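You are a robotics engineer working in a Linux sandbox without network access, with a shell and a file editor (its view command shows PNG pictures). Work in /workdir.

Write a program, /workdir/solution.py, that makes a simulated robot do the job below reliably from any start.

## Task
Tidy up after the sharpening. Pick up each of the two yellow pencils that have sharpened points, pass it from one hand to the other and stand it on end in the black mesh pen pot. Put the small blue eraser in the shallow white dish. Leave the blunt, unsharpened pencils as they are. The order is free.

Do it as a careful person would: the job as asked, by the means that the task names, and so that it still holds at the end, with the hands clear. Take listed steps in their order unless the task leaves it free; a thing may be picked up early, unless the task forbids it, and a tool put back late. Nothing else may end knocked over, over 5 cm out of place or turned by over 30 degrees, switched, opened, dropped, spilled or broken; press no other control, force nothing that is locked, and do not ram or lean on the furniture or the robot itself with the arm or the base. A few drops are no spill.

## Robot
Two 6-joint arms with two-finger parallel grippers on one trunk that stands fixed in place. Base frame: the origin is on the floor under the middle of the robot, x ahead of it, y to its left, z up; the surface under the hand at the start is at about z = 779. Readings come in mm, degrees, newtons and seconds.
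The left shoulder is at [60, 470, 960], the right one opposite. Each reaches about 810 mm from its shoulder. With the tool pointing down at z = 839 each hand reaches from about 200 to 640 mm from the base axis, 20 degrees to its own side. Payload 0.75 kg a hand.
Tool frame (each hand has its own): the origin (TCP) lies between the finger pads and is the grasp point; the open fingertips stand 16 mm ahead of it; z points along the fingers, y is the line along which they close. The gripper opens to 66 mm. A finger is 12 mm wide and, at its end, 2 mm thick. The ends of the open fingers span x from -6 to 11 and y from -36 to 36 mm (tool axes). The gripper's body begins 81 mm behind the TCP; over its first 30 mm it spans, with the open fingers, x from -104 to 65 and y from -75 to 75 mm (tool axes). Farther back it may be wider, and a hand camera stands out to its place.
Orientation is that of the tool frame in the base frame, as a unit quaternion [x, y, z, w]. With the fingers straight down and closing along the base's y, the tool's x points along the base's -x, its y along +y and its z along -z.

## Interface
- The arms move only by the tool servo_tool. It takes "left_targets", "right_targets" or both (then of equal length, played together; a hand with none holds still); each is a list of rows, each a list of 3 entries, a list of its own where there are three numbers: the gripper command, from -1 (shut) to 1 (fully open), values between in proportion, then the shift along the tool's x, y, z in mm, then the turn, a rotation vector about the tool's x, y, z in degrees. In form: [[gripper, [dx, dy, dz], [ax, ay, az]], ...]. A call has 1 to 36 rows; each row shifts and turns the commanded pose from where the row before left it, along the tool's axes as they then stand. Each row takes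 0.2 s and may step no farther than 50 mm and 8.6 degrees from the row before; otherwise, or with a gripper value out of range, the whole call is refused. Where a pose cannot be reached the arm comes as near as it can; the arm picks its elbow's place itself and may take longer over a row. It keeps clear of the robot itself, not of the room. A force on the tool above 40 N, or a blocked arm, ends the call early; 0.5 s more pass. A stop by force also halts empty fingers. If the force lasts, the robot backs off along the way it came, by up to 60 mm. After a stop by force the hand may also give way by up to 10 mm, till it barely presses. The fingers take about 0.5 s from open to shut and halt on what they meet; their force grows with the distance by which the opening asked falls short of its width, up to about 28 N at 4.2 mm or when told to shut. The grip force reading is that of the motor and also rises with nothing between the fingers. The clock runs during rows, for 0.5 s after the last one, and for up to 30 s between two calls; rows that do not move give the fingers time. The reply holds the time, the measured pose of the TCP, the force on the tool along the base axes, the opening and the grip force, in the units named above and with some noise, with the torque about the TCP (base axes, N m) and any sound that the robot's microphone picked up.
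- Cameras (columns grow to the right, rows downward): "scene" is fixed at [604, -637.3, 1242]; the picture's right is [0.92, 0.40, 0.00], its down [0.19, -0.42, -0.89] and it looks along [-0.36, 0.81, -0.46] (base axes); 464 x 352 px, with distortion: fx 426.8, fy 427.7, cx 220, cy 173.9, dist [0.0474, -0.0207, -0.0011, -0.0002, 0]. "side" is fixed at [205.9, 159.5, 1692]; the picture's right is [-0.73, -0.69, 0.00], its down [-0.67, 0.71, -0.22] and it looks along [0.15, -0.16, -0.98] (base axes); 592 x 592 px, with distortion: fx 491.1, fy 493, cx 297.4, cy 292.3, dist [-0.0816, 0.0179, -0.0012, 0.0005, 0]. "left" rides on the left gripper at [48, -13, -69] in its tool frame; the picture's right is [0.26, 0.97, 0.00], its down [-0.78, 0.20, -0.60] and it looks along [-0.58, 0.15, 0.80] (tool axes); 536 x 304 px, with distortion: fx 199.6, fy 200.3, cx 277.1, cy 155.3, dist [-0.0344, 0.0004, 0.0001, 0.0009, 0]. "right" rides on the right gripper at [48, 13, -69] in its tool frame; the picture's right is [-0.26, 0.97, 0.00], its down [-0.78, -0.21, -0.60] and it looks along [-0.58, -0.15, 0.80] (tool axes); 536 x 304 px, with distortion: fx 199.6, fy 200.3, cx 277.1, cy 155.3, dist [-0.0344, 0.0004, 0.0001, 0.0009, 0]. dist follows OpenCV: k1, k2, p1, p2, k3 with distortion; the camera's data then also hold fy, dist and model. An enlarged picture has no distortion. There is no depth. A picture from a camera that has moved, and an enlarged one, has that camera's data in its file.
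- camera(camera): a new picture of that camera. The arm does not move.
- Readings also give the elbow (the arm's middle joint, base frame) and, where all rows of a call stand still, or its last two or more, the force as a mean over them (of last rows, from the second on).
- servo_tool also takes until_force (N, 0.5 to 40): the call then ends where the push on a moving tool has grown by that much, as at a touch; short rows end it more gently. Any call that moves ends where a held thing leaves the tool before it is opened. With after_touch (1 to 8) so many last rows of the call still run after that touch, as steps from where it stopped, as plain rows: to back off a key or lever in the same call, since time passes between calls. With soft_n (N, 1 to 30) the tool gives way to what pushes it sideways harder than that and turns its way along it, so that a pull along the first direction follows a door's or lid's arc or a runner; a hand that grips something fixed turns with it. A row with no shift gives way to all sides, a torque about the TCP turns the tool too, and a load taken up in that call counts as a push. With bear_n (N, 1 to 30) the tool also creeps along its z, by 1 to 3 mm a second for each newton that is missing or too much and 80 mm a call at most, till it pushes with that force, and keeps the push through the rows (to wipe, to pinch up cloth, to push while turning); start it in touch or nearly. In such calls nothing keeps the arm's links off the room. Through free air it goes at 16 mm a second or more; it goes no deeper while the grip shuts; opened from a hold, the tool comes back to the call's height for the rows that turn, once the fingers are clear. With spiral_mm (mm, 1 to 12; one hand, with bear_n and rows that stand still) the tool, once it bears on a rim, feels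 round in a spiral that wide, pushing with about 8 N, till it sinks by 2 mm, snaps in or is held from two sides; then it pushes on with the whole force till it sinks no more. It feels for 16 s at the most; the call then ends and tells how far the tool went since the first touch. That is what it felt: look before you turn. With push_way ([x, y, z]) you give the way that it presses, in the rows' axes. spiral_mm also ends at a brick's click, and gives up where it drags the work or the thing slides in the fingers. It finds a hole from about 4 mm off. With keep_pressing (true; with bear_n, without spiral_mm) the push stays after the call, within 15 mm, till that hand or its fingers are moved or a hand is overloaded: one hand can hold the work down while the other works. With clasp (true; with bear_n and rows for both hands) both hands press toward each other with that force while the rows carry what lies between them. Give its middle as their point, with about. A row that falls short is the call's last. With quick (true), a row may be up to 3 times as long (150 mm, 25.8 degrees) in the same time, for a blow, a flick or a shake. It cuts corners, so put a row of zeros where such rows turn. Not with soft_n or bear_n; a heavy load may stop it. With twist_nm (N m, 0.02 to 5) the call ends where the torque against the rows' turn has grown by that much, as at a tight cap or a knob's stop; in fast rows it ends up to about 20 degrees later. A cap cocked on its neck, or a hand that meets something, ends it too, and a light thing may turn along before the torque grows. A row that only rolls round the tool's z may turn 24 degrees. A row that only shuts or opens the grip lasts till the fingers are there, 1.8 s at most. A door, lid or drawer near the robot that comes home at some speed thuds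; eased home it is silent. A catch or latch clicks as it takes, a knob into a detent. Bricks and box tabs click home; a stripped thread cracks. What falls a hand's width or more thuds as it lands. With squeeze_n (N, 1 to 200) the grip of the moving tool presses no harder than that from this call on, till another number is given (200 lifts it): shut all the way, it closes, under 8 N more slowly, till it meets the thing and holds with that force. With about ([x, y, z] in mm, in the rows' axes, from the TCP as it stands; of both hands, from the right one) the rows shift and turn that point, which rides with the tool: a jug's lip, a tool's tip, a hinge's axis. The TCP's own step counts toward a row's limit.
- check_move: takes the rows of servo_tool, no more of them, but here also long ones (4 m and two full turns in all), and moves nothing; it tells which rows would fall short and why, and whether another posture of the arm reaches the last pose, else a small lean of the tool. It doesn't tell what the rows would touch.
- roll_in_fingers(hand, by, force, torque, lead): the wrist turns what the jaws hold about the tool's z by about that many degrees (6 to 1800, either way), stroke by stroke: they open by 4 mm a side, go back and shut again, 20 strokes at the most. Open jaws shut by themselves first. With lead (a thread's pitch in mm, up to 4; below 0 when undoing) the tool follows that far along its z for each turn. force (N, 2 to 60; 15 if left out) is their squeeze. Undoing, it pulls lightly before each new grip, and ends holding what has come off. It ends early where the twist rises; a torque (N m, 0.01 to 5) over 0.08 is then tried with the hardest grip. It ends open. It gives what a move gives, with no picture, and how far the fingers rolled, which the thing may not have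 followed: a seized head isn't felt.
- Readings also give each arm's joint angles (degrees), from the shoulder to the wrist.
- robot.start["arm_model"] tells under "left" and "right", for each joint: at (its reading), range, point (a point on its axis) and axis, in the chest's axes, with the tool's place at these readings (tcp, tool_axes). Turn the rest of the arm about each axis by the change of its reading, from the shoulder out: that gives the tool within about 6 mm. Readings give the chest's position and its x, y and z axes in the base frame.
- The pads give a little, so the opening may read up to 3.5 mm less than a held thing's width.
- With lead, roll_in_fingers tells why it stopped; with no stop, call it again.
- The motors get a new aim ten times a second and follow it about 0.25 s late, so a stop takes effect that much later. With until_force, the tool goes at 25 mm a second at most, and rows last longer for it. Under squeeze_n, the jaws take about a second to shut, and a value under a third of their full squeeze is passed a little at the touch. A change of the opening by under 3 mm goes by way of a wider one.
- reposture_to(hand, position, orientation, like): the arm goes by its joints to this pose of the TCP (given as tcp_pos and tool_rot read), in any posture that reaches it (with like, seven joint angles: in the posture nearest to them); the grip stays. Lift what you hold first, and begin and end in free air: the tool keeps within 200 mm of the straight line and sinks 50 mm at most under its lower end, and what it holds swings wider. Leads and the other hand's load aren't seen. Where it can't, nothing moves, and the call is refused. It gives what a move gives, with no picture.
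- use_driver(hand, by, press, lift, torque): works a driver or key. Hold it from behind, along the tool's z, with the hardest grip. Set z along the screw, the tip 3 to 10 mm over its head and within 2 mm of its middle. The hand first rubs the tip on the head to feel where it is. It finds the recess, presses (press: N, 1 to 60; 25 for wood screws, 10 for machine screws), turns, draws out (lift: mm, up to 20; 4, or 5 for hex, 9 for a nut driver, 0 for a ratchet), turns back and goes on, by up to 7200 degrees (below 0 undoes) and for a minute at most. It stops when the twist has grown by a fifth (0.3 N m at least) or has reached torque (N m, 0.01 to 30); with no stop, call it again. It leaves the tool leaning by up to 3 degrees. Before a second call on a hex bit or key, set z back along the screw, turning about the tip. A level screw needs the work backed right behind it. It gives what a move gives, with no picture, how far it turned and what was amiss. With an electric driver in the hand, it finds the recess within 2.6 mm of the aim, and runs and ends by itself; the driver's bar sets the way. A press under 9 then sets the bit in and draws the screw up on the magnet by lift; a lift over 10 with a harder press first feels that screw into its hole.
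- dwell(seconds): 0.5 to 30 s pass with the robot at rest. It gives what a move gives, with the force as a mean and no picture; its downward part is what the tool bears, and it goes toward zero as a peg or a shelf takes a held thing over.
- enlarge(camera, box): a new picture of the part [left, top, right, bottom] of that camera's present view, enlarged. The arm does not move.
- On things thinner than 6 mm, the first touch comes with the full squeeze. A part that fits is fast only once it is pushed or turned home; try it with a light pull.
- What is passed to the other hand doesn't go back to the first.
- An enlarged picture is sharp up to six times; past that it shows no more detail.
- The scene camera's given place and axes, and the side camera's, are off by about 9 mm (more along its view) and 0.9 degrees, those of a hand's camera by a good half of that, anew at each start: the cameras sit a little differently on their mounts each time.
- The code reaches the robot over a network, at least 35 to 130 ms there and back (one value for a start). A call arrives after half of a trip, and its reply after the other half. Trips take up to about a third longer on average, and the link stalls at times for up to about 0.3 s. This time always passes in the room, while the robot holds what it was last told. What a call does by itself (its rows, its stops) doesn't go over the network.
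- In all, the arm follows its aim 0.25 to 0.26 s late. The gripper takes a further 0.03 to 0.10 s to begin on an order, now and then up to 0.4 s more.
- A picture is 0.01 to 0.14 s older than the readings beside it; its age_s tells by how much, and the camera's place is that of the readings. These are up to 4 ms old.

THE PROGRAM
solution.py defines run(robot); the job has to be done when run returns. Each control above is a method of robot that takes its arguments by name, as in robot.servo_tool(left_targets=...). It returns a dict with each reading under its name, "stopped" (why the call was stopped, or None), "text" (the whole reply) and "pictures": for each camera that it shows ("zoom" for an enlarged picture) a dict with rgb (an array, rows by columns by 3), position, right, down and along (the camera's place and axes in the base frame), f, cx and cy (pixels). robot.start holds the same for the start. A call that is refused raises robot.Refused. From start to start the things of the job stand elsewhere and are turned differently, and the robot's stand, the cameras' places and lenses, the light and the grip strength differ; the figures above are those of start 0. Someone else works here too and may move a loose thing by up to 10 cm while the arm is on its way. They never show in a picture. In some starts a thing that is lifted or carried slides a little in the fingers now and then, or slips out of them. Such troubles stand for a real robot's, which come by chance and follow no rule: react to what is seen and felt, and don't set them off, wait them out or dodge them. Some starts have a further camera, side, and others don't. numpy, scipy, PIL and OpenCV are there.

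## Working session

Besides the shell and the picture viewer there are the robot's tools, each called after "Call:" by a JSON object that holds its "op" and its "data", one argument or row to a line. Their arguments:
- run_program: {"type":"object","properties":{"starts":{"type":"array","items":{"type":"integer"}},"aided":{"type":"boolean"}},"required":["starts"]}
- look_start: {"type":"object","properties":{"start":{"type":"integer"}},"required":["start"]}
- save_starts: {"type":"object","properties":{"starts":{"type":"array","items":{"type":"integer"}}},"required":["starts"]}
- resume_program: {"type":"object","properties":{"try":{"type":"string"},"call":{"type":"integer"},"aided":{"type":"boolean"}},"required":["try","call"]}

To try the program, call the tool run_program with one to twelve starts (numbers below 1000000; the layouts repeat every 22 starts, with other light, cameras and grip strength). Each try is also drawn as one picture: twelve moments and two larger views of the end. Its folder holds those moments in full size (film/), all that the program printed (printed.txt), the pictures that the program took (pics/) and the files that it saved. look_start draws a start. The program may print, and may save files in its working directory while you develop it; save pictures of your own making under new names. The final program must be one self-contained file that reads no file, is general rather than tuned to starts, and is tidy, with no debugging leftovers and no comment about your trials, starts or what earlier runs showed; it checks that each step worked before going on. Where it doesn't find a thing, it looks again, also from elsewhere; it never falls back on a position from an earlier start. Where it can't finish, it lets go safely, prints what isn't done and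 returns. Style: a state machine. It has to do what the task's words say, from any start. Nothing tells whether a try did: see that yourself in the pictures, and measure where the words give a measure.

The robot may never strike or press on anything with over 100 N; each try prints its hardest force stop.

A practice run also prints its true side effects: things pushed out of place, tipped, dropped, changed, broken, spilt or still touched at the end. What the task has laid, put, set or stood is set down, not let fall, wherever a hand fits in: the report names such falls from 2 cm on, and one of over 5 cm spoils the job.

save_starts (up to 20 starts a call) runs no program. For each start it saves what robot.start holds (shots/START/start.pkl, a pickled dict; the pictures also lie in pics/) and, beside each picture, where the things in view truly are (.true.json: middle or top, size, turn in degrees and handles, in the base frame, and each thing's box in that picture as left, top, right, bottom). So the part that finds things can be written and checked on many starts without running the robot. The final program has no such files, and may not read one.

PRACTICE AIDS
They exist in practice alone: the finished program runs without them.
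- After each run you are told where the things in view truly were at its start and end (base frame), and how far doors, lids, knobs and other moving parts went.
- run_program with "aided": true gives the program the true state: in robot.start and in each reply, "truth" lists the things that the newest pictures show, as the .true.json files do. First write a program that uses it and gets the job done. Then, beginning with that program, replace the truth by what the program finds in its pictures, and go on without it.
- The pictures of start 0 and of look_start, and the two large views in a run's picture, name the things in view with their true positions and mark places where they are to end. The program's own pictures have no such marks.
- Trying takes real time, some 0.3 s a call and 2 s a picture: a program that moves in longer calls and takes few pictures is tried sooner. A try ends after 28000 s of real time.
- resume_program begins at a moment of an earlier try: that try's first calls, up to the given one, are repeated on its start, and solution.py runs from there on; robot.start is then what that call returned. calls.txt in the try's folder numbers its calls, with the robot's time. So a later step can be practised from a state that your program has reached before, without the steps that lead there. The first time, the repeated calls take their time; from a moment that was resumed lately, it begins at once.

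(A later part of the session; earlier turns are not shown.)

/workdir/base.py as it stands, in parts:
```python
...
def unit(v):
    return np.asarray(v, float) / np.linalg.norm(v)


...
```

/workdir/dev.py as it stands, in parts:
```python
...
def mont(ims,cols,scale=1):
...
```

Call:
{"op": "run_program", "data": {
  "starts": [0,1,2,3,4,5,6,7,8,9,10,11],
  "aided": true
}}

```text
start 0: the program ran to its end; ended at 30 s after 26 calls; force stops 0; side effects: none; picture: runs/006_start0/film.png
truly, at the start (base frame, mm): sharpened pencil middle [460.0, -30.0, 789.0], turned 180.0 degrees; pen pot top [468.0, 184.0, 764.0], turned 6.0 degrees; sharpened pencil middle [459.0, -105.0, 789.0], turned -174.0 degrees; small block eraser middle [487.0, -200.0, 789.0], turned -22.0 degrees; eraser dish middle [266.0, 133.0, 770.0], turned 114.0 degrees; small block eraser middle [287.0, 121.0, 768.0], turned 126.0 degrees; small block eraser middle [271.0, 157.0, 768.0], turned 117.0 degrees; small block eraser middle [261.0, 109.0, 768.0], turned 108.0 degrees; pen pot middle [468.0, 184.0, 809.0], turned 6.0 degrees; electric pencil sharpener middle [323.0, 341.0, 840.0], turned -96.0 degrees; small barrel plug middle [314.0, 287.0, 781.0], turned -6.0 degrees; shavings bin middle [310.0, 353.0, 859.0], turned -96.0 degrees; steel ruler middle [303.0, -121.0, 780.0], turned -90.0 degrees; extension cord middle [384.0, 331.0, 710.0]; sticky note middle [500.0, -152.0, 785.0], turned -84.0 degrees; sharpener lead middle [398.0, 422.0, 771.0]
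truly, at the end (base frame, mm): sharpened pencil middle [460.0, -30.0, 789.0], turned 180.0 degrees; pen pot top [468.0, 184.0, 764.0], turned 6.0 degrees; sharpened pencil middle [459.0, -105.0, 789.0], turned -174.0 degrees; small block eraser middle [487.0, -200.0, 789.0], turned -22.0 degrees; eraser dish middle [266.0, 133.0, 770.0], turned 114.0 degrees; shavings bin middle [310.0, 353.0, 859.0], turned -96.0 degrees; electric pencil sharpener middle [323.0, 341.0, 840.0], turned -96.0 degrees; sticky note middle [500.0, -152.0, 785.0], turned -84.0 degrees; square work board middle [511.0, -151.0, 782.0], turned -89.0 degrees; small barrel plug middle [314.0, 287.0, 781.0], turned -6.0 degrees; steel ruler middle [303.0, -121.0, 780.0], turned -90.0 degrees; pen pot middle [468.0, 184.0, 809.0], turned 6.0 degrees; small block eraser middle [271.0, 157.0, 768.0], turned 117.0 degrees; small block eraser middle [287.0, 121.0, 768.0], turned 126.0 degrees; small block eraser middle [261.0, 109.0, 768.0], turned 108.0 degrees; sharpener lead middle [398.0, 422.0, 771.0]

start 1: the program ran to its end; ended at 36 s after 26 calls; force stops 0; side effects: none; picture: runs/006_start1/film.png
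truly, at the start (base frame, mm): sharpened pencil middle [510.0, -30.0, 789.0], turned 180.0 degrees; pen pot top [641.0, 85.0, 764.0], turned -130.0 degrees; sharpened pencil middle [509.0, -105.0, 789.0], turned -174.0 degrees; small block eraser middle [495.0, -246.0, 789.0], turned 109.0 degrees; eraser dish middle [371.0, 191.0, 770.0], turned -10.0 degrees; steel ruler middle [353.0, -121.0, 780.0], turned -90.0 degrees; small block eraser middle [349.0, 180.0, 768.0], turned 2.0 degrees; small block eraser middle [354.0, 209.0, 768.0], turned -16.0 degrees; small block eraser middle [388.0, 173.0, 768.0], turned -7.0 degrees; electric pencil sharpener middle [373.0, 341.0, 840.0], turned -96.0 degrees; shavings bin middle [360.0, 353.0, 859.0], turned -96.0 degrees; small barrel plug middle [364.0, 287.0, 781.0], turned -6.0 degrees; sticky note middle [550.0, -152.0, 785.0], turned -84.0 degrees; square work board middle [562.0, -151.0, 782.0], turned -89.0 degrees; extension cord middle [434.0, 331.0, 710.0]; pen pot middle [641.0, 85.0, 809.0], turned -130.0 degrees
truly, at the end (base frame, mm): sharpened pencil middle [510.0, -30.0, 789.0], turned 180.0 degrees; pen pot top [641.0, 85.0, 764.0], turned -130.0 degrees; sharpened pencil middle [509.0, -105.0, 789.0], turned -174.0 degrees; small block eraser middle [495.0, -246.0, 789.0], turned 109.0 degrees; eraser dish middle [371.0, 191.0, 770.0], turned -10.0 degrees; sticky note middle [550.0, -152.0, 785.0], turned -84.0 degrees; square work board middle [562.0, -151.0, 782.0], turned -89.0 degrees; electric pencil sharpener middle [373.0, 341.0, 840.0], turned -96.0 degrees; small barrel plug middle [364.0, 287.0, 781.0], turned -6.0 degrees; pen pot middle [641.0, 85.0, 809.0], turned -130.0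 degrees; unsharpened pencil middle [792.0, -93.0, 820.0], turned -171.0 degrees; unsharpened pencil middle [797.0, -124.0, 820.0], turned -171.0 degrees; small block eraser middle [354.0, 209.0, 768.0], turned -16.0 degrees; unsharpened pencil middle [798.0, -155.0, 820.0], turned -171.0 degrees; small block eraser middle [349.0, 180.0, 768.0], turned 2.0 degrees; steel ruler middle [353.0, -121.0, 780.0], turned -90.0 degrees

start 2: the program ran to its end; ended at 37 s after 26 calls; force stops 0; side effects: none; picture: runs/006_start2/film.png
truly, at the start (base frame, mm): sharpened pencil middle [510.0, -30.0, 789.0], turned 180.0 degrees; pen pot top [496.0, 141.0, 764.0], turned 162.0 degrees; sharpened pencil middle [509.0, -105.0, 789.0], turned -174.0 degrees; small block eraser middle [526.0, -203.0, 789.0], turned 133.0 degrees; eraser dish middle [341.0, 180.0, 770.0], turned 13.0 degrees; electric pencil sharpener middle [373.0, 341.0, 840.0], turned -96.0 degrees; small block eraser middle [364.0, 170.0, 768.0], turned 16.0 degrees; small barrel plug middle [364.0, 287.0, 781.0], turned -6.0 degrees; small block eraser middle [318.0, 190.0, 768.0], turned 7.0 degrees; small block eraser middle [325.0, 161.0, 768.0], turned 25.0 degrees; pen pot middle [496.0, 141.0, 809.0], turned 162.0 degrees; extension cord middle [434.0, 331.0, 710.0]; steel ruler middle [353.0, -121.0, 780.0], turned -90.0 degrees; sharpener lead middle [448.0, 422.0, 771.0]; sticky note middle [550.0, -152.0, 785.0], turned -84.0 degrees; square work board middle [561.0, -151.0, 782.0], turned -89.0 degrees
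truly, at the end (base frame, mm): sharpened pencil middle [510.0, -30.0, 789.0], turned 180.0 degrees; pen pot top [496.0, 141.0, 764.0], turned 162.0 degrees; sharpened pencil middle [509.0, -105.0, 789.0], turned -174.0 degrees; small block eraser middle [526.0, -203.0, 789.0], turned 133.0 degrees; eraser dish middle [341.0, 180.0, 770.0], turned 13.0 degrees; electric pencil sharpener middle [373.0, 341.0, 840.0], turned -96.0 degrees; steel ruler middle [353.0, -121.0, 780.0], turned -90.0 degrees; sticky note middle [550.0, -152.0, 785.0], turned -84.0 degrees; square work board middle [561.0, -151.0, 782.0], turned -89.0 degrees; small barrel plug middle [364.0, 287.0, 781.0], turned -6.0 degrees; small block eraser middle [318.0, 190.0, 768.0], turned 7.0 degrees; pen pot middle [496.0, 141.0, 809.0], turned 162.0 degrees; small block eraser middle [325.0, 161.0, 768.0], turned 25.0 degrees; small block eraser middle [364.0, 170.0, 768.0], turned 16.0 degrees; sharpener lead middle [448.0, 422.0, 771.0]; extension cord middle [434.0, 331.0, 710.0]

start 3: the program ran to its end; ended at 34 s after 26 calls; force stops 0; side effects: none; picture: runs/006_start3/film.png
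truly, at the start (base frame, mm): sharpened pencil middle [460.0, -80.0, 789.0], turned 180.0 degrees; pen pot top [486.0, 143.0, 764.0], turned 89.0 degrees; sharpened pencil middle [459.0, -155.0, 789.0], turned -174.0 degrees; small block eraser middle [457.0, -328.0, 789.0], turned -70.0 degrees; eraser dish middle [338.0, 108.0, 770.0], turned -85.0 degrees; sticky note middle [500.0, -202.0, 785.0], turned -84.0 degrees; steel ruler middle [303.0, -171.0, 780.0], turned -90.0 degrees; square work board middle [511.0, -201.0, 782.0], turned -89.0 degrees; sharpener rotor middle [323.0, 291.0, 874.0], turned to -0.0 degrees (shut 0.0, open 360.0); small block eraser middle [325.0, 87.0, 768.0], turned -82.0 degrees; small block eraser middle [322.0, 127.0, 768.0], turned -73.0 degrees; small block eraser middle [351.0, 129.0, 768.0], turned -91.0 degrees; electric pencil sharpener middle [323.0, 291.0, 840.0], turned -96.0 degrees; shavings bin middle [310.0, 303.0, 859.0], turned -96.0 degrees; small barrel plug middle [314.0, 237.0, 781.0], turned -6.0 degrees; pen pot middle [486.0, 143.0, 809.0], turned 89.0 degrees
truly, at the end (base frame, mm): sharpened pencil middle [460.0, -80.0, 789.0], turned 180.0 degrees; pen pot top [486.0, 143.0, 764.0], turned 89.0 degrees; sharpened pencil middle [459.0, -155.0, 789.0], turned -174.0 degrees; small block eraser middle [457.0, -328.0, 789.0], turned -70.0 degrees; eraser dish middle [338.0, 108.0, 770.0], turned -85.0 degrees; sharpener rotor middle [323.0, 291.0, 874.0], turned to -0.0 degrees (shut 0.0, open 360.0); shavings bin middle [310.0, 303.0, 859.0], turned -96.0 degrees; electric pencil sharpener middle [323.0, 291.0, 840.0], turned -96.0 degrees; sticky note middle [500.0, -202.0, 785.0], turned -84.0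 degrees; small barrel plug middle [314.0, 237.0, 781.0], turned -6.0 degrees; square work board middle [511.0, -201.0, 782.0], turned -89.0 degrees; pen pot middle [486.0, 143.0, 809.0], turned 89.0 degrees; steel ruler middle [303.0, -171.0, 780.0], turned -90.0 degrees; small block eraser middle [325.0, 87.0, 768.0], turned -82.0 degrees; small block eraser middle [351.0, 129.0, 768.0], turned -91.0 degrees; small block eraser middle [322.0, 127.0, 768.0], turned -73.0 degrees
truly, parts that move: sharpener rotor turns from 0 (shut) to 360 (open) degrees: -0 at the start, -0 to -0 on the way, -0 at the end

start 4: the program crashed; ended at 0 s after 0 calls; force stops 0; side effects: none; picture: runs/006_start4/film.png
truly, at the start (base frame, mm): sharpened pencil middle [510.0, -80.0, 789.0], turned 180.0 degrees; pen pot top [563.0, 63.0, 764.0], turned 100.0 degrees; sharpened pencil middle [509.0, -155.0, 789.0], turned -174.0 degrees; small block eraser middle [557.0, -274.0, 789.0], turned 30.0 degrees; eraser dish middle [442.0, 21.0, 770.0], turned 164.0 degrees; small block eraser middle [427.0, 41.0, 768.0], turned 167.0 degrees; small block eraser middle [465.0, 29.0, 768.0], turned 176.0 degrees; small block eraser middle [457.0, 1.0, 768.0], turned 158.0 degrees; small barrel plug middle [364.0, 237.0, 781.0], turned -6.0 degrees; electric pencil sharpener middle [373.0, 291.0, 840.0], turned -96.0 degrees; shavings bin middle [360.0, 303.0, 859.0], turned -96.0 degrees; pen pot middle [563.0, 63.0, 809.0], turned 100.0 degrees; steel ruler middle [353.0, -171.0, 780.0], turned -90.0 degrees; sticky note middle [550.0, -202.0, 785.0], turned -84.0 degrees; square work board middle [562.0, -201.0, 782.0], turned -89.0 degrees; extension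 cord middle [434.0, 281.0, 710.0]
truly, at the end (base frame, mm): sharpened pencil middle [510.0, -80.0, 789.0], turned 180.0 degrees; pen pot top [563.0, 63.0, 764.0], turned 100.0 degrees; sharpened pencil middle [509.0, -155.0, 789.0], turned -174.0 degrees; small block eraser middle [557.0, -274.0, 789.0], turned 30.0 degrees; eraser dish middle [442.0, 21.0, 770.0], turned 164.0 degrees; small block eraser middle [427.0, 41.0, 768.0], turned 167.0 degrees; small block eraser middle [465.0, 29.0, 768.0], turned 176.0 degrees; small block eraser middle [457.0, 1.0, 768.0], turned 158.0 degrees; small barrel plug middle [364.0, 237.0, 781.0], turned -6.0 degrees; electric pencil sharpener middle [373.0, 291.0, 840.0], turned -96.0 degrees; shavings bin middle [360.0, 303.0, 859.0], turned -96.0 degrees; pen pot middle [563.0, 63.0, 809.0], turned 100.0 degrees; steel ruler middle [353.0, -171.0, 780.0], turned -90.0 degrees; sticky note middle [550.0, -202.0, 785.0], turned -84.0 degrees; square work board middle [562.0, -201.0, 782.0], turned -89.0 degrees; extension cord middle [434.0, 281.0, 710.0]
Traceback (most recent call last):
  File "solution.py", line 7, in run
    try: main(robot)
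         ~~~~^^^^^^^
  File "solution.py", line 19, in main
    p=np.r_[dish[:2],980]; go(L,p,L.facing(p,5)); cam('left','dish_high')
                           ~~^^^^^^^^^^^^^^^^^^^
  File "solution.py", line 12, in go
    p=np.array(p,float); A.move(p,o,**k)
                         ~~~~~~^^^^^^^^^
  File "/workdir/base.py", line 124, in move
    raise Trouble(f"the {self.side} hand cannot reach {np.round(pos)}")
base.Trouble: the left hand cannot reach [442.  21. 980.]

start 5: the program ran to its end; ended at 33 s after 26 calls; force stops 0; side effects: none; picture: runs/006_start5/film.png
truly, at the start (base frame, mm): sharpened pencil middle [460.0, -30.0, 789.0], turned -180.0 degrees; pen pot top [598.0, 128.0, 764.0], turned -74.0 degrees; sharpened pencil middle [459.0, -105.0, 789.0], turned -174.0 degrees; small block eraser middle [538.0, -208.0, 789.0], turned 83.0 degrees; eraser dish middle [267.0, 171.0, 770.0], turned 94.0 degrees; steel ruler middle [303.0, -121.0, 780.0], turned -90.0 degrees; small block eraser middle [283.0, 152.0, 768.0], turned 106.0 degrees; small block eraser middle [280.0, 192.0, 768.0], turned 97.0 degrees; small block eraser middle [254.0, 150.0, 768.0], turned 88.0 degrees; electric pencil sharpener middle [323.0, 341.0, 840.0], turned -96.0 degrees; small barrel plug middle [314.0, 287.0, 781.0], turned -6.0 degrees; sticky note middle [500.0, -152.0, 785.0], turned -84.0 degrees; square work board middle [512.0, -151.0, 782.0], turned -89.0 degrees; pen pot middle [598.0, 128.0, 809.0], turned -74.0 degrees; extension cord middle [384.0, 331.0, 710.0]; sharpener lead middle [398.0, 422.0, 771.0]
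truly, at the end (base frame, mm): sharpened pencil middle [460.0, -30.0, 789.0], turned -180.0 degrees; pen pot top [598.0, 128.0, 764.0], turned -74.0 degrees; sharpened pencil middle [459.0, -105.0, 789.0], turned -174.0 degrees; small block eraser middle [538.0, -208.0, 789.0], turned 83.0 degrees; eraser dish middle [267.0, 171.0, 770.0], turned 94.0 degrees; electric pencil sharpener middle [323.0, 341.0, 840.0], turned -96.0 degrees; sticky note middle [500.0, -152.0, 785.0], turned -84.0 degrees; square work board middle [512.0, -151.0, 782.0], turned -89.0 degrees; small barrel plug middle [314.0, 287.0, 781.0], turned -6.0 degrees; unsharpened pencil middle [742.0, -93.0, 820.0], turned -171.0 degrees; small block eraser middle [280.0, 192.0, 768.0], turned 97.0 degrees; pen pot middle [598.0, 128.0, 809.0], turned -74.0 degrees; unsharpened pencil middle [747.0, -124.0, 820.0], turned -171.0 degrees; small block eraser middle [283.0, 152.0, 768.0], turned 106.0 degrees; small block eraser middle [254.0, 150.0, 768.0], turned 88.0 degrees; unsharpened pencil middle [748.0, -155.0, 820.0], turned -171.0 degrees

start 6: the program ran to its end; ended at 31 s after 26 calls; force stops 0; side effects: none; picture: runs/006_start6/film.png
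truly, at the start (base frame, mm): sharpened pencil middle [460.0, -80.0, 789.0], turned 180.0 degrees; pen pot top [478.0, 22.0, 764.0], turned -23.0 degrees; sharpened pencil middle [459.0, -155.0, 789.0], turned -174.0 degrees; small block eraser middle [461.0, -283.0, 789.0], turned 15.0 degrees; eraser dish middle [320.0, 92.0, 770.0], turned -95.0 degrees; small block eraser middle [336.0, 111.0, 768.0], turned -101.0 degrees; small block eraser middle [307.0, 113.0, 768.0], turned -83.0 degrees; small block eraser middle [304.0, 73.0, 768.0], turned -92.0 degrees; electric pencil sharpener middle [323.0, 291.0, 840.0], turned -96.0 degrees; pen pot middle [478.0, 22.0, 809.0], turned -23.0 degrees; small barrel plug middle [314.0, 237.0, 781.0], turned -6.0 degrees; sticky note middle [500.0, -202.0, 785.0], turned -84.0 degrees; square work board middle [511.0, -201.0, 782.0], turned -89.0 degrees; steel ruler middle [303.0, -171.0, 780.0], turned -90.0 degrees; extension cord middle [384.0, 281.0, 710.0]; sharpener lead middle [398.0, 372.0, 771.0]
truly, at the end (base frame, mm): sharpened pencil middle [460.0, -80.0, 789.0], turned 180.0 degrees; pen pot top [478.0, 22.0, 764.0], turned -23.0 degrees; sharpened pencil middle [459.0, -155.0, 789.0], turned -174.0 degrees; small block eraser middle [461.0, -283.0, 789.0], turned 15.0 degrees; eraser dish middle [320.0, 92.0, 770.0], turned -95.0 degrees; electric pencil sharpener middle [323.0, 291.0, 840.0], turned -96.0 degrees; sticky note middle [500.0, -202.0, 785.0], turned -84.0 degrees; square work board middle [511.0, -201.0, 782.0], turned -89.0 degrees; steel ruler middle [303.0, -171.0, 780.0], turned -90.0 degrees; small barrel plug middle [314.0, 237.0, 781.0], turned -6.0 degrees; pen pot middle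 [478.0, 22.0, 809.0], turned -23.0 degrees; sharpener lead middle [398.0, 372.0, 771.0]; small block eraser middle [307.0, 113.0, 768.0], turned -83.0 degrees; small block eraser middle [336.0, 111.0, 768.0], turned -101.0 degrees; small block eraser middle [304.0, 73.0, 768.0], turned -92.0 degrees; extension cord middle [384.0, 281.0, 710.0]

start 7: the program ran to its end; ended at 33 s after 26 calls; force stops 0; side effects: none; picture: runs/006_start7/film.png
truly, at the start (base frame, mm): sharpened pencil middle [460.0, -80.0, 789.0], turned 180.0 degrees; pen pot top [519.0, 107.0, 764.0], turned -144.0 degrees; sharpened pencil middle [459.0, -155.0, 789.0], turned -174.0 degrees; small block eraser middle [490.0, -291.0, 789.0], turned -113.0 degrees; eraser dish middle [360.0, 108.0, 770.0], turned -174.0 degrees; steel ruler middle [303.0, -171.0, 780.0], turned -90.0 degrees; sticky note middle [500.0, -202.0, 785.0], turned -84.0 degrees; electric pencil sharpener middle [323.0, 291.0, 840.0], turned -96.0 degrees; small block eraser middle [339.0, 120.0, 768.0], turned -171.0 degrees; shavings bin middle [310.0, 303.0, 859.0], turned -96.0 degrees; small block eraser middle [378.0, 125.0, 768.0], turned -162.0 degrees; square work board middle [511.0, -201.0, 782.0], turned -89.0 degrees; small block eraser middle [382.0, 96.0, 768.0], turned -180.0 degrees; small barrel plug middle [314.0, 237.0, 781.0], turned -6.0 degrees; pen pot middle [519.0, 107.0, 809.0], turned -144.0 degrees; extension cord middle [384.0, 281.0, 710.0]
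truly, at the end (base frame, mm): sharpened pencil middle [460.0, -80.0, 789.0], turned 180.0 degrees; pen pot top [519.0, 107.0, 764.0], turned -144.0 degrees; sharpened pencil middle [459.0, -155.0, 789.0], turned -174.0 degrees; small block eraser middle [490.0, -291.0, 789.0], turned -113.0 degrees; eraser dish middle [360.0, 108.0, 770.0], turned -174.0 degrees; shavings bin middle [310.0, 303.0, 859.0], turned -96.0 degrees; electric pencil sharpener middle [323.0, 291.0, 840.0], turned -96.0 degrees; sticky note middle [500.0, -202.0, 785.0], turned -84.0 degrees; square work board middle [511.0, -201.0, 782.0], turned -89.0 degrees; small barrel plug middle [314.0, 237.0, 781.0], turned -6.0 degrees; pen pot middle [519.0, 107.0, 809.0], turned -144.0 degrees; steel ruler middle [303.0, -171.0, 780.0], turned -90.0 degrees; small block eraser middle [382.0, 96.0, 768.0], turned -180.0 degrees; small block eraser middle [339.0, 120.0, 768.0], turned -171.0 degrees; sharpener lead middle [398.0, 372.0, 771.0]; small block eraser middle [378.0, 125.0, 768.0], turned -162.0 degrees

start 8: the program ran to its end; ended at 36 s after 26 calls; force stops 0; side effects: none; picture: runs/006_start8/film.png
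truly, at the start (base frame, mm): sharpened pencil middle [460.0, -30.0, 789.0], turned 180.0 degrees; pen pot top [464.0, 76.0, 764.0], turned 41.0 degrees; sharpened pencil middle [459.0, -105.0, 789.0], turned -174.0 degrees; small block eraser middle [449.0, -205.0, 789.0], turned 115.0 degrees; eraser dish middle [273.0, 108.0, 770.0], turned 2.0 degrees; small block eraser middle [294.0, 94.0, 768.0], turned 5.0 degrees; pen pot middle [464.0, 76.0, 809.0], turned 41.0 degrees; small block eraser middle [252.0, 122.0, 768.0], turned -4.0 degrees; small block eraser middle [254.0, 93.0, 768.0], turned 14.0 degrees; steel ruler middle [303.0, -121.0, 780.0], turned -90.0 degrees; electric pencil sharpener middle [323.0, 341.0, 840.0], turned -96.0 degrees; sticky note middle [500.0, -152.0, 785.0], turned -84.0 degrees; small barrel plug middle [314.0, 287.0, 781.0], turned -6.0 degrees; square work board middle [511.0, -151.0, 782.0], turned -89.0 degrees; extension cord middle [384.0, 331.0, 710.0]; sharpener lead middle [398.0, 422.0, 771.0]
truly, at the end (base frame, mm): sharpened pencil middle [460.0, -30.0, 789.0], turned 180.0 degrees; pen pot top [464.0, 76.0, 764.0], turned 41.0 degrees; sharpened pencil middle [459.0, -105.0, 789.0], turned -174.0 degrees; small block eraser middle [449.0, -205.0, 789.0], turned 115.0 degrees; eraser dish middle [273.0, 108.0, 770.0], turned 2.0 degrees; electric pencil sharpener middle [323.0, 341.0, 840.0], turned -96.0 degrees; sticky note middle [500.0, -152.0, 785.0], turned -84.0 degrees; square work board middle [511.0, -151.0, 782.0], turned -89.0 degrees; steel ruler middle [303.0, -121.0, 780.0], turned -90.0 degrees; small barrel plug middle [314.0, 287.0, 781.0], turned -6.0 degrees; pen pot middle [464.0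, 76.0, 809.0], turned 41.0 degrees; small block eraser middle [252.0, 122.0, 768.0], turned -4.0 degrees; small block eraser middle [294.0, 94.0, 768.0], turned 5.0 degrees; small block eraser middle [254.0, 93.0, 768.0], turned 14.0 degrees; sharpener lead middle [398.0, 422.0, 771.0]; extension cord middle [384.0, 331.0, 710.0]

start 9: the program ran to its end; ended at 35 s after 26 calls; force stops 0; side effects: none; picture: runs/006_start9/film.png
truly, at the start (base frame, mm): sharpened pencil middle [460.0, -30.0, 789.0], turned 180.0 degrees; pen pot top [443.0, 161.0, 764.0], turned -84.0 degrees; sharpened pencil middle [459.0, -105.0, 789.0], turned -174.0 degrees; small block eraser middle [498.0, -247.0, 789.0], turned 35.0 degrees; eraser dish middle [256.0, 145.0, 770.0], turned -158.0 degrees; pen pot middle [443.0, 161.0, 809.0], turned -84.0 degrees; small block eraser middle [280.0, 139.0, 768.0], turned -164.0 degrees; steel ruler middle [303.0, -121.0, 780.0], turned -90.0 degrees; small block eraser middle [269.0, 166.0, 768.0], turned -146.0 degrees; sharpener rotor middle [323.0, 341.0, 874.0], turned to -0.0 degrees (shut 0.0, open 360.0); small block eraser middle [232.0, 151.0, 768.0], turned -155.0 degrees; sticky note middle [500.0, -152.0, 785.0], turned -84.0 degrees; square work board middle [511.0, -151.0, 782.0], turned -89.0 degrees; electric pencil sharpener middle [323.0, 341.0, 840.0], turned -96.0 degrees; small barrel plug middle [314.0, 287.0, 781.0], turned -6.0 degrees; shavings bin middle [310.0, 353.0, 859.0], turned -96.0 degrees
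truly, at the end (base frame, mm): sharpened pencil middle [460.0, -30.0, 789.0], turned 180.0 degrees; pen pot top [443.0, 161.0, 764.0], turned -84.0 degrees; sharpened pencil middle [459.0, -105.0, 789.0], turned -174.0 degrees; small block eraser middle [498.0, -247.0, 789.0], turned 35.0 degrees; eraser dish middle [256.0, 145.0, 770.0], turned -158.0 degrees; sharpener rotor middle [323.0, 341.0, 874.0], turned to -0.0 degrees (shut 0.0, open 360.0); shavings bin middle [310.0, 353.0, 859.0], turned -96.0 degrees; electric pencil sharpener middle [323.0, 341.0, 840.0], turned -96.0 degrees; steel ruler middle [303.0, -121.0, 780.0], turned -90.0 degrees; sticky note middle [500.0, -152.0, 785.0], turned -84.0 degrees; small barrel plug middle [314.0, 287.0, 781.0], turned -6.0 degrees; square work board middle [511.0, -151.0, 782.0], turned -89.0 degrees; pen pot middle [443.0, 161.0, 809.0], turned -84.0 degrees; small block eraser middle [269.0, 166.0, 768.0], turned -146.0 degrees; small block eraser middle [232.0, 151.0, 768.0], turned -155.0 degrees; small block eraser middle [280.0, 139.0, 768.0], turned -164.0 degrees
truly, parts that move: sharpener rotor turns from 0 (shut) to 360 (open) degrees: -0 at the start, -0 to -0 on the way, -0 at the end

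start 10: the program ran to its end; ended at 35 s after 26 calls; force stops 0; side effects: none; picture: runs/006_start10/film.png
truly, at the start (base frame, mm): sharpened pencil middle [510.0, -30.0, 789.0], turned 180.0 degrees; pen pot top [503.0, 120.0, 764.0], turned 108.0 degrees; sharpened pencil middle [509.0, -105.0, 789.0], turned -174.0 degrees; small block eraser middle [456.0, -231.0, 789.0], turned 65.0 degrees; eraser dish middle [311.0, 111.0, 770.0], turned -114.0 degrees; steel ruler middle [353.0, -121.0, 780.0], turned -90.0 degrees; small block eraser middle [332.0, 123.0, 768.0], turned -120.0 degrees; small block eraser middle [306.0, 135.0, 768.0], turned -102.0 degrees; small block eraser middle [290.0, 99.0, 768.0], turned -111.0 degrees; sticky note middle [550.0, -152.0, 785.0], turned -84.0 degrees; pen pot middle [503.0, 120.0, 809.0], turned 108.0 degrees; electric pencil sharpener middle [373.0, 341.0, 840.0], turned -96.0 degrees; shavings bin middle [360.0, 353.0, 859.0], turned -96.0 degrees; square work board middle [562.0, -151.0, 782.0], turned -89.0 degrees; small barrel plug middle [364.0, 287.0, 781.0], turned -6.0 degrees; extension cord middle [434.0, 331.0, 710.0]
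truly, at the end (base frame, mm): sharpened pencil middle [510.0, -30.0, 789.0], turned 180.0 degrees; pen pot top [503.0, 120.0, 764.0], turned 108.0 degrees; sharpened pencil middle [509.0, -105.0, 789.0], turned -174.0 degrees; small block eraser middle [456.0, -231.0, 789.0], turned 65.0 degrees; eraser dish middle [311.0, 111.0, 770.0], turned -114.0 degrees; steel ruler middle [353.0, -121.0, 780.0], turned -90.0 degrees; sticky note middle [550.0, -152.0, 785.0], turned -84.0 degrees; square work board middle [562.0, -151.0, 782.0], turned -89.0 degrees; electric pencil sharpener middle [373.0, 341.0, 840.0], turned -96.0 degrees; pen pot middle [503.0, 120.0, 809.0], turned 108.0 degrees; small barrel plug middle [364.0, 287.0, 781.0], turned -6.0 degrees; small block eraser middle [306.0, 135.0, 768.0], turned -102.0 degrees; small block eraser middle [332.0, 123.0, 768.0], turned -120.0 degrees; small block eraser middle [290.0, 99.0, 768.0], turned -111.0 degrees; sharpener lead middle [448.0, 422.0, 771.0]; unsharpened pencil middle [792.0, -93.0, 820.0], turned -171.0 degrees

start 11: the program ran to its end; ended at 30 s after 26 calls; force stops 0; side effects: none; picture: runs/006_start11/film.png
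truly, at the start (base frame, mm): sharpened pencil middle [460.0, -30.0, 789.0], turned 180.0 degrees; pen pot top [495.0, 108.0, 764.0], turned -148.0 degrees; sharpened pencil middle [459.0, -105.0, 789.0], turned -174.0 degrees; small block eraser middle [430.0, -292.0, 789.0], turned 38.0 degrees; eraser dish middle [329.0, 115.0, 770.0], turned -83.0 degrees; steel ruler middle [303.0, -121.0, 780.0], turned -90.0 degrees; sticky note middle [500.0, -152.0, 785.0], turned -84.0 degrees; square work board middle [512.0, -151.0, 782.0], turned -89.0 degrees; small block eraser middle [317.0, 93.0, 768.0], turned -80.0 degrees; small block eraser middle [312.0, 133.0, 768.0], turned -71.0 degrees; small block eraser middle [341.0, 137.0, 768.0], turned -89.0 degrees; pen pot middle [495.0, 108.0, 809.0], turned -148.0 degrees; electric pencil sharpener middle [323.0, 341.0, 840.0], turned -96.0 degrees; shavings bin middle [310.0, 353.0, 859.0], turned -96.0 degrees; small barrel plug middle [314.0, 287.0, 781.0], turned -6.0 degrees; unsharpened pencil middle [748.0, -155.0, 820.0], turned -171.0 degrees
truly, at the end (base frame, mm): sharpened pencil middle [460.0, -30.0, 789.0], turned 180.0 degrees; pen pot top [495.0, 108.0, 764.0], turned -148.0 degrees; sharpened pencil middle [459.0, -105.0, 789.0], turned -174.0 degrees; small block eraser middle [430.0, -292.0, 789.0], turned 38.0 degrees; eraser dish middle [329.0, 115.0, 770.0], turned -83.0 degrees; electric pencil sharpener middle [323.0, 341.0, 840.0], turned -96.0 degrees; sticky note middle [500.0, -152.0, 785.0], turned -84.0 degrees; square work board middle [512.0, -151.0, 782.0], turned -89.0 degrees; small barrel plug middle [314.0, 287.0, 781.0], turned -6.0 degrees; steel ruler middle [303.0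, -121.0, 780.0], turned -90.0 degrees; pen pot middle [495.0, 108.0, 809.0], turned -148.0 degrees; small block eraser middle [312.0, 133.0, 768.0], turned -71.0 degrees; small block eraser middle [341.0, 137.0, 768.0], turned -89.0 degrees; small block eraser middle [317.0, 93.0, 768.0], turned -80.0 degrees; sharpener lead middle [398.0, 422.0, 771.0]; unsharpened pencil middle [742.0, -93.0, 820.0], turned -171.0 degrees
```

```bash
cd /workdir; cat > vision.py <<'E'
import cv2
import numpy as np
from scipy import ndimage
from scipy.optimize import least_squares
from base import *

# What the things look like, in mm.
PENCIL_WIDTH, PAINT, CONE, FERRULE = 7.5, 145.0, 28.0, 17.0
ERASER = np.array([30.0, 17.0, 9.0])
DISH, DISH_RIM, DISH_FLOOR = np.array([100.0, 75.0]), 20.0, 4.0
POT_RADIUS, POT_RIM, POT_FLOOR = 40.0, 98.0, 4.0


class View:
    """A picture with the camera's place, axes and lens."""

    def __init__(self, picture, shift=(0.0, 0.0, 0.0)):
        self.rgb = np.asarray(picture["rgb"], np.float32)
        self.rot = Rotation.from_matrix(np.array([picture[k] for k in ("right", "down", "along")], float).T).as_matrix()
        self.pos = np.array(picture["position"], float) + self.rot @ np.asarray(shift)
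        self.focal = np.array([picture["f"], picture.get("fy", picture["f"])], float)
        self.centre = np.array([picture["cx"], picture["cy"]], float)
        self.dist = np.array(picture.get("dist", np.zeros(5)), float)
        self.size = np.array(self.rgb.shape[1::-1])

    def project(self, points):
        local = (np.asarray(points, float) - self.pos) @ self.rot
        flat = np.clip(local[..., :2] / np.maximum(local[..., 2:], 1e-3), -2.0, 2.0)
        x, y = flat[..., 0], flat[..., 1]
        k1, k2, p1, p2, _ = self.dist
        r2 = x * x + y * y
        gain = 1 + k1 * np.minimum(r2, 3) + k2 * np.minimum(r2, 3) ** 2
        bent = [x * gain + 2 * p1 * x * y + p2 * (r2 + 2 * x * x), y * gain + p1 * (r2 + 2 * y * y) + 2 * p2 * x * y]
        return np.stack(bent, -1) * self.focal + self.centre

    def ray(self, pixel):
        flat = cv2.undistortPoints(((np.asarray(pixel, float) - self.centre) / self.focal).reshape(1, 1, 2), np.eye(3), self.dist)
        return unit(self.rot @ np.r_[flat.ravel(), 1.0])

    def at_height(self, point, z):
        """Where the line of sight through a point meets the level z."""
        way = point - self.pos
        return self.pos + way * (z - self.pos[2]) / way[2]

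    def sees(self, points, border=0):
        pixel = self.project(points)
        return np.all((pixel >= border) & (pixel <= self.size - 1 - border), -1)

    def sample(self, points):
        """Colours at a grid of points; black outside the picture."""
        pixel = self.project(points).astype(np.float32)
        return cv2.remap(self.rgb, pixel[..., 0], pixel[..., 1], cv2.INTER_LINEAR)

    def plan(self, middle, half, step):
        """The picture redrawn from above on the level of middle: its grid of points and their colours."""
        x, y = (np.arange(-h, h + step / 2, step) for h in np.broadcast_to(half, 2))
        grid = np.stack(np.meshgrid(x, y, [0.0]), -1)[:, :, 0] + middle
        return grid, self.sample(grid)


def yellowness(rgb):
    red, green, blue = np.moveaxis(rgb, -1, 0)
    return (np.minimum(red, green) - blue) / np.maximum(np.maximum(red, green), 30.0)


def blueness(rgb):
    red, green, blue = np.moveaxis(rgb, -1, 0)
    return np.minimum(blue - red, 2.5 * (green - red)) / np.maximum(np.maximum(blue, green), 40.0) * (blue > 0.9 * green)


def redness(rgb):
    return (rgb[..., 0] - rgb[..., 1]) / np.maximum(rgb[..., 0], 30.0)
E
cat >> dev.py <<'E'
def tagged(run):
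    log=pickle.load(open(f'/workdir/runs/{run}/log.pkl','rb')); out=[]; tag=None; last=log[0][2]
    for n,kw,r in log:
        if n=='note': tag=kw
        if n=='servo_tool': last=r
        if n in('camera','enlarge'): out.append((tag,list(r['pictures'].values())[0],last))
    return log[0][2],out
def bgr(a): return np.clip(a,0,255).astype(np.uint8)[...,::-1].copy()
E
python3 - <<'E'
from dev import *; from vision import *
ims=[]
for s in (0,3,10):
    st,P=tagged(f'006_start{s}')
    ims+=[bgr(P[k][1]['rgb']) for k in (1,2,8)]
    ims+=[bgr(P[k][1]['rgb']) for k in (4,7,9)]
cv2.imwrite('v/a.png',mont(ims,3,0.8))
E
```

```text
(no output)
```

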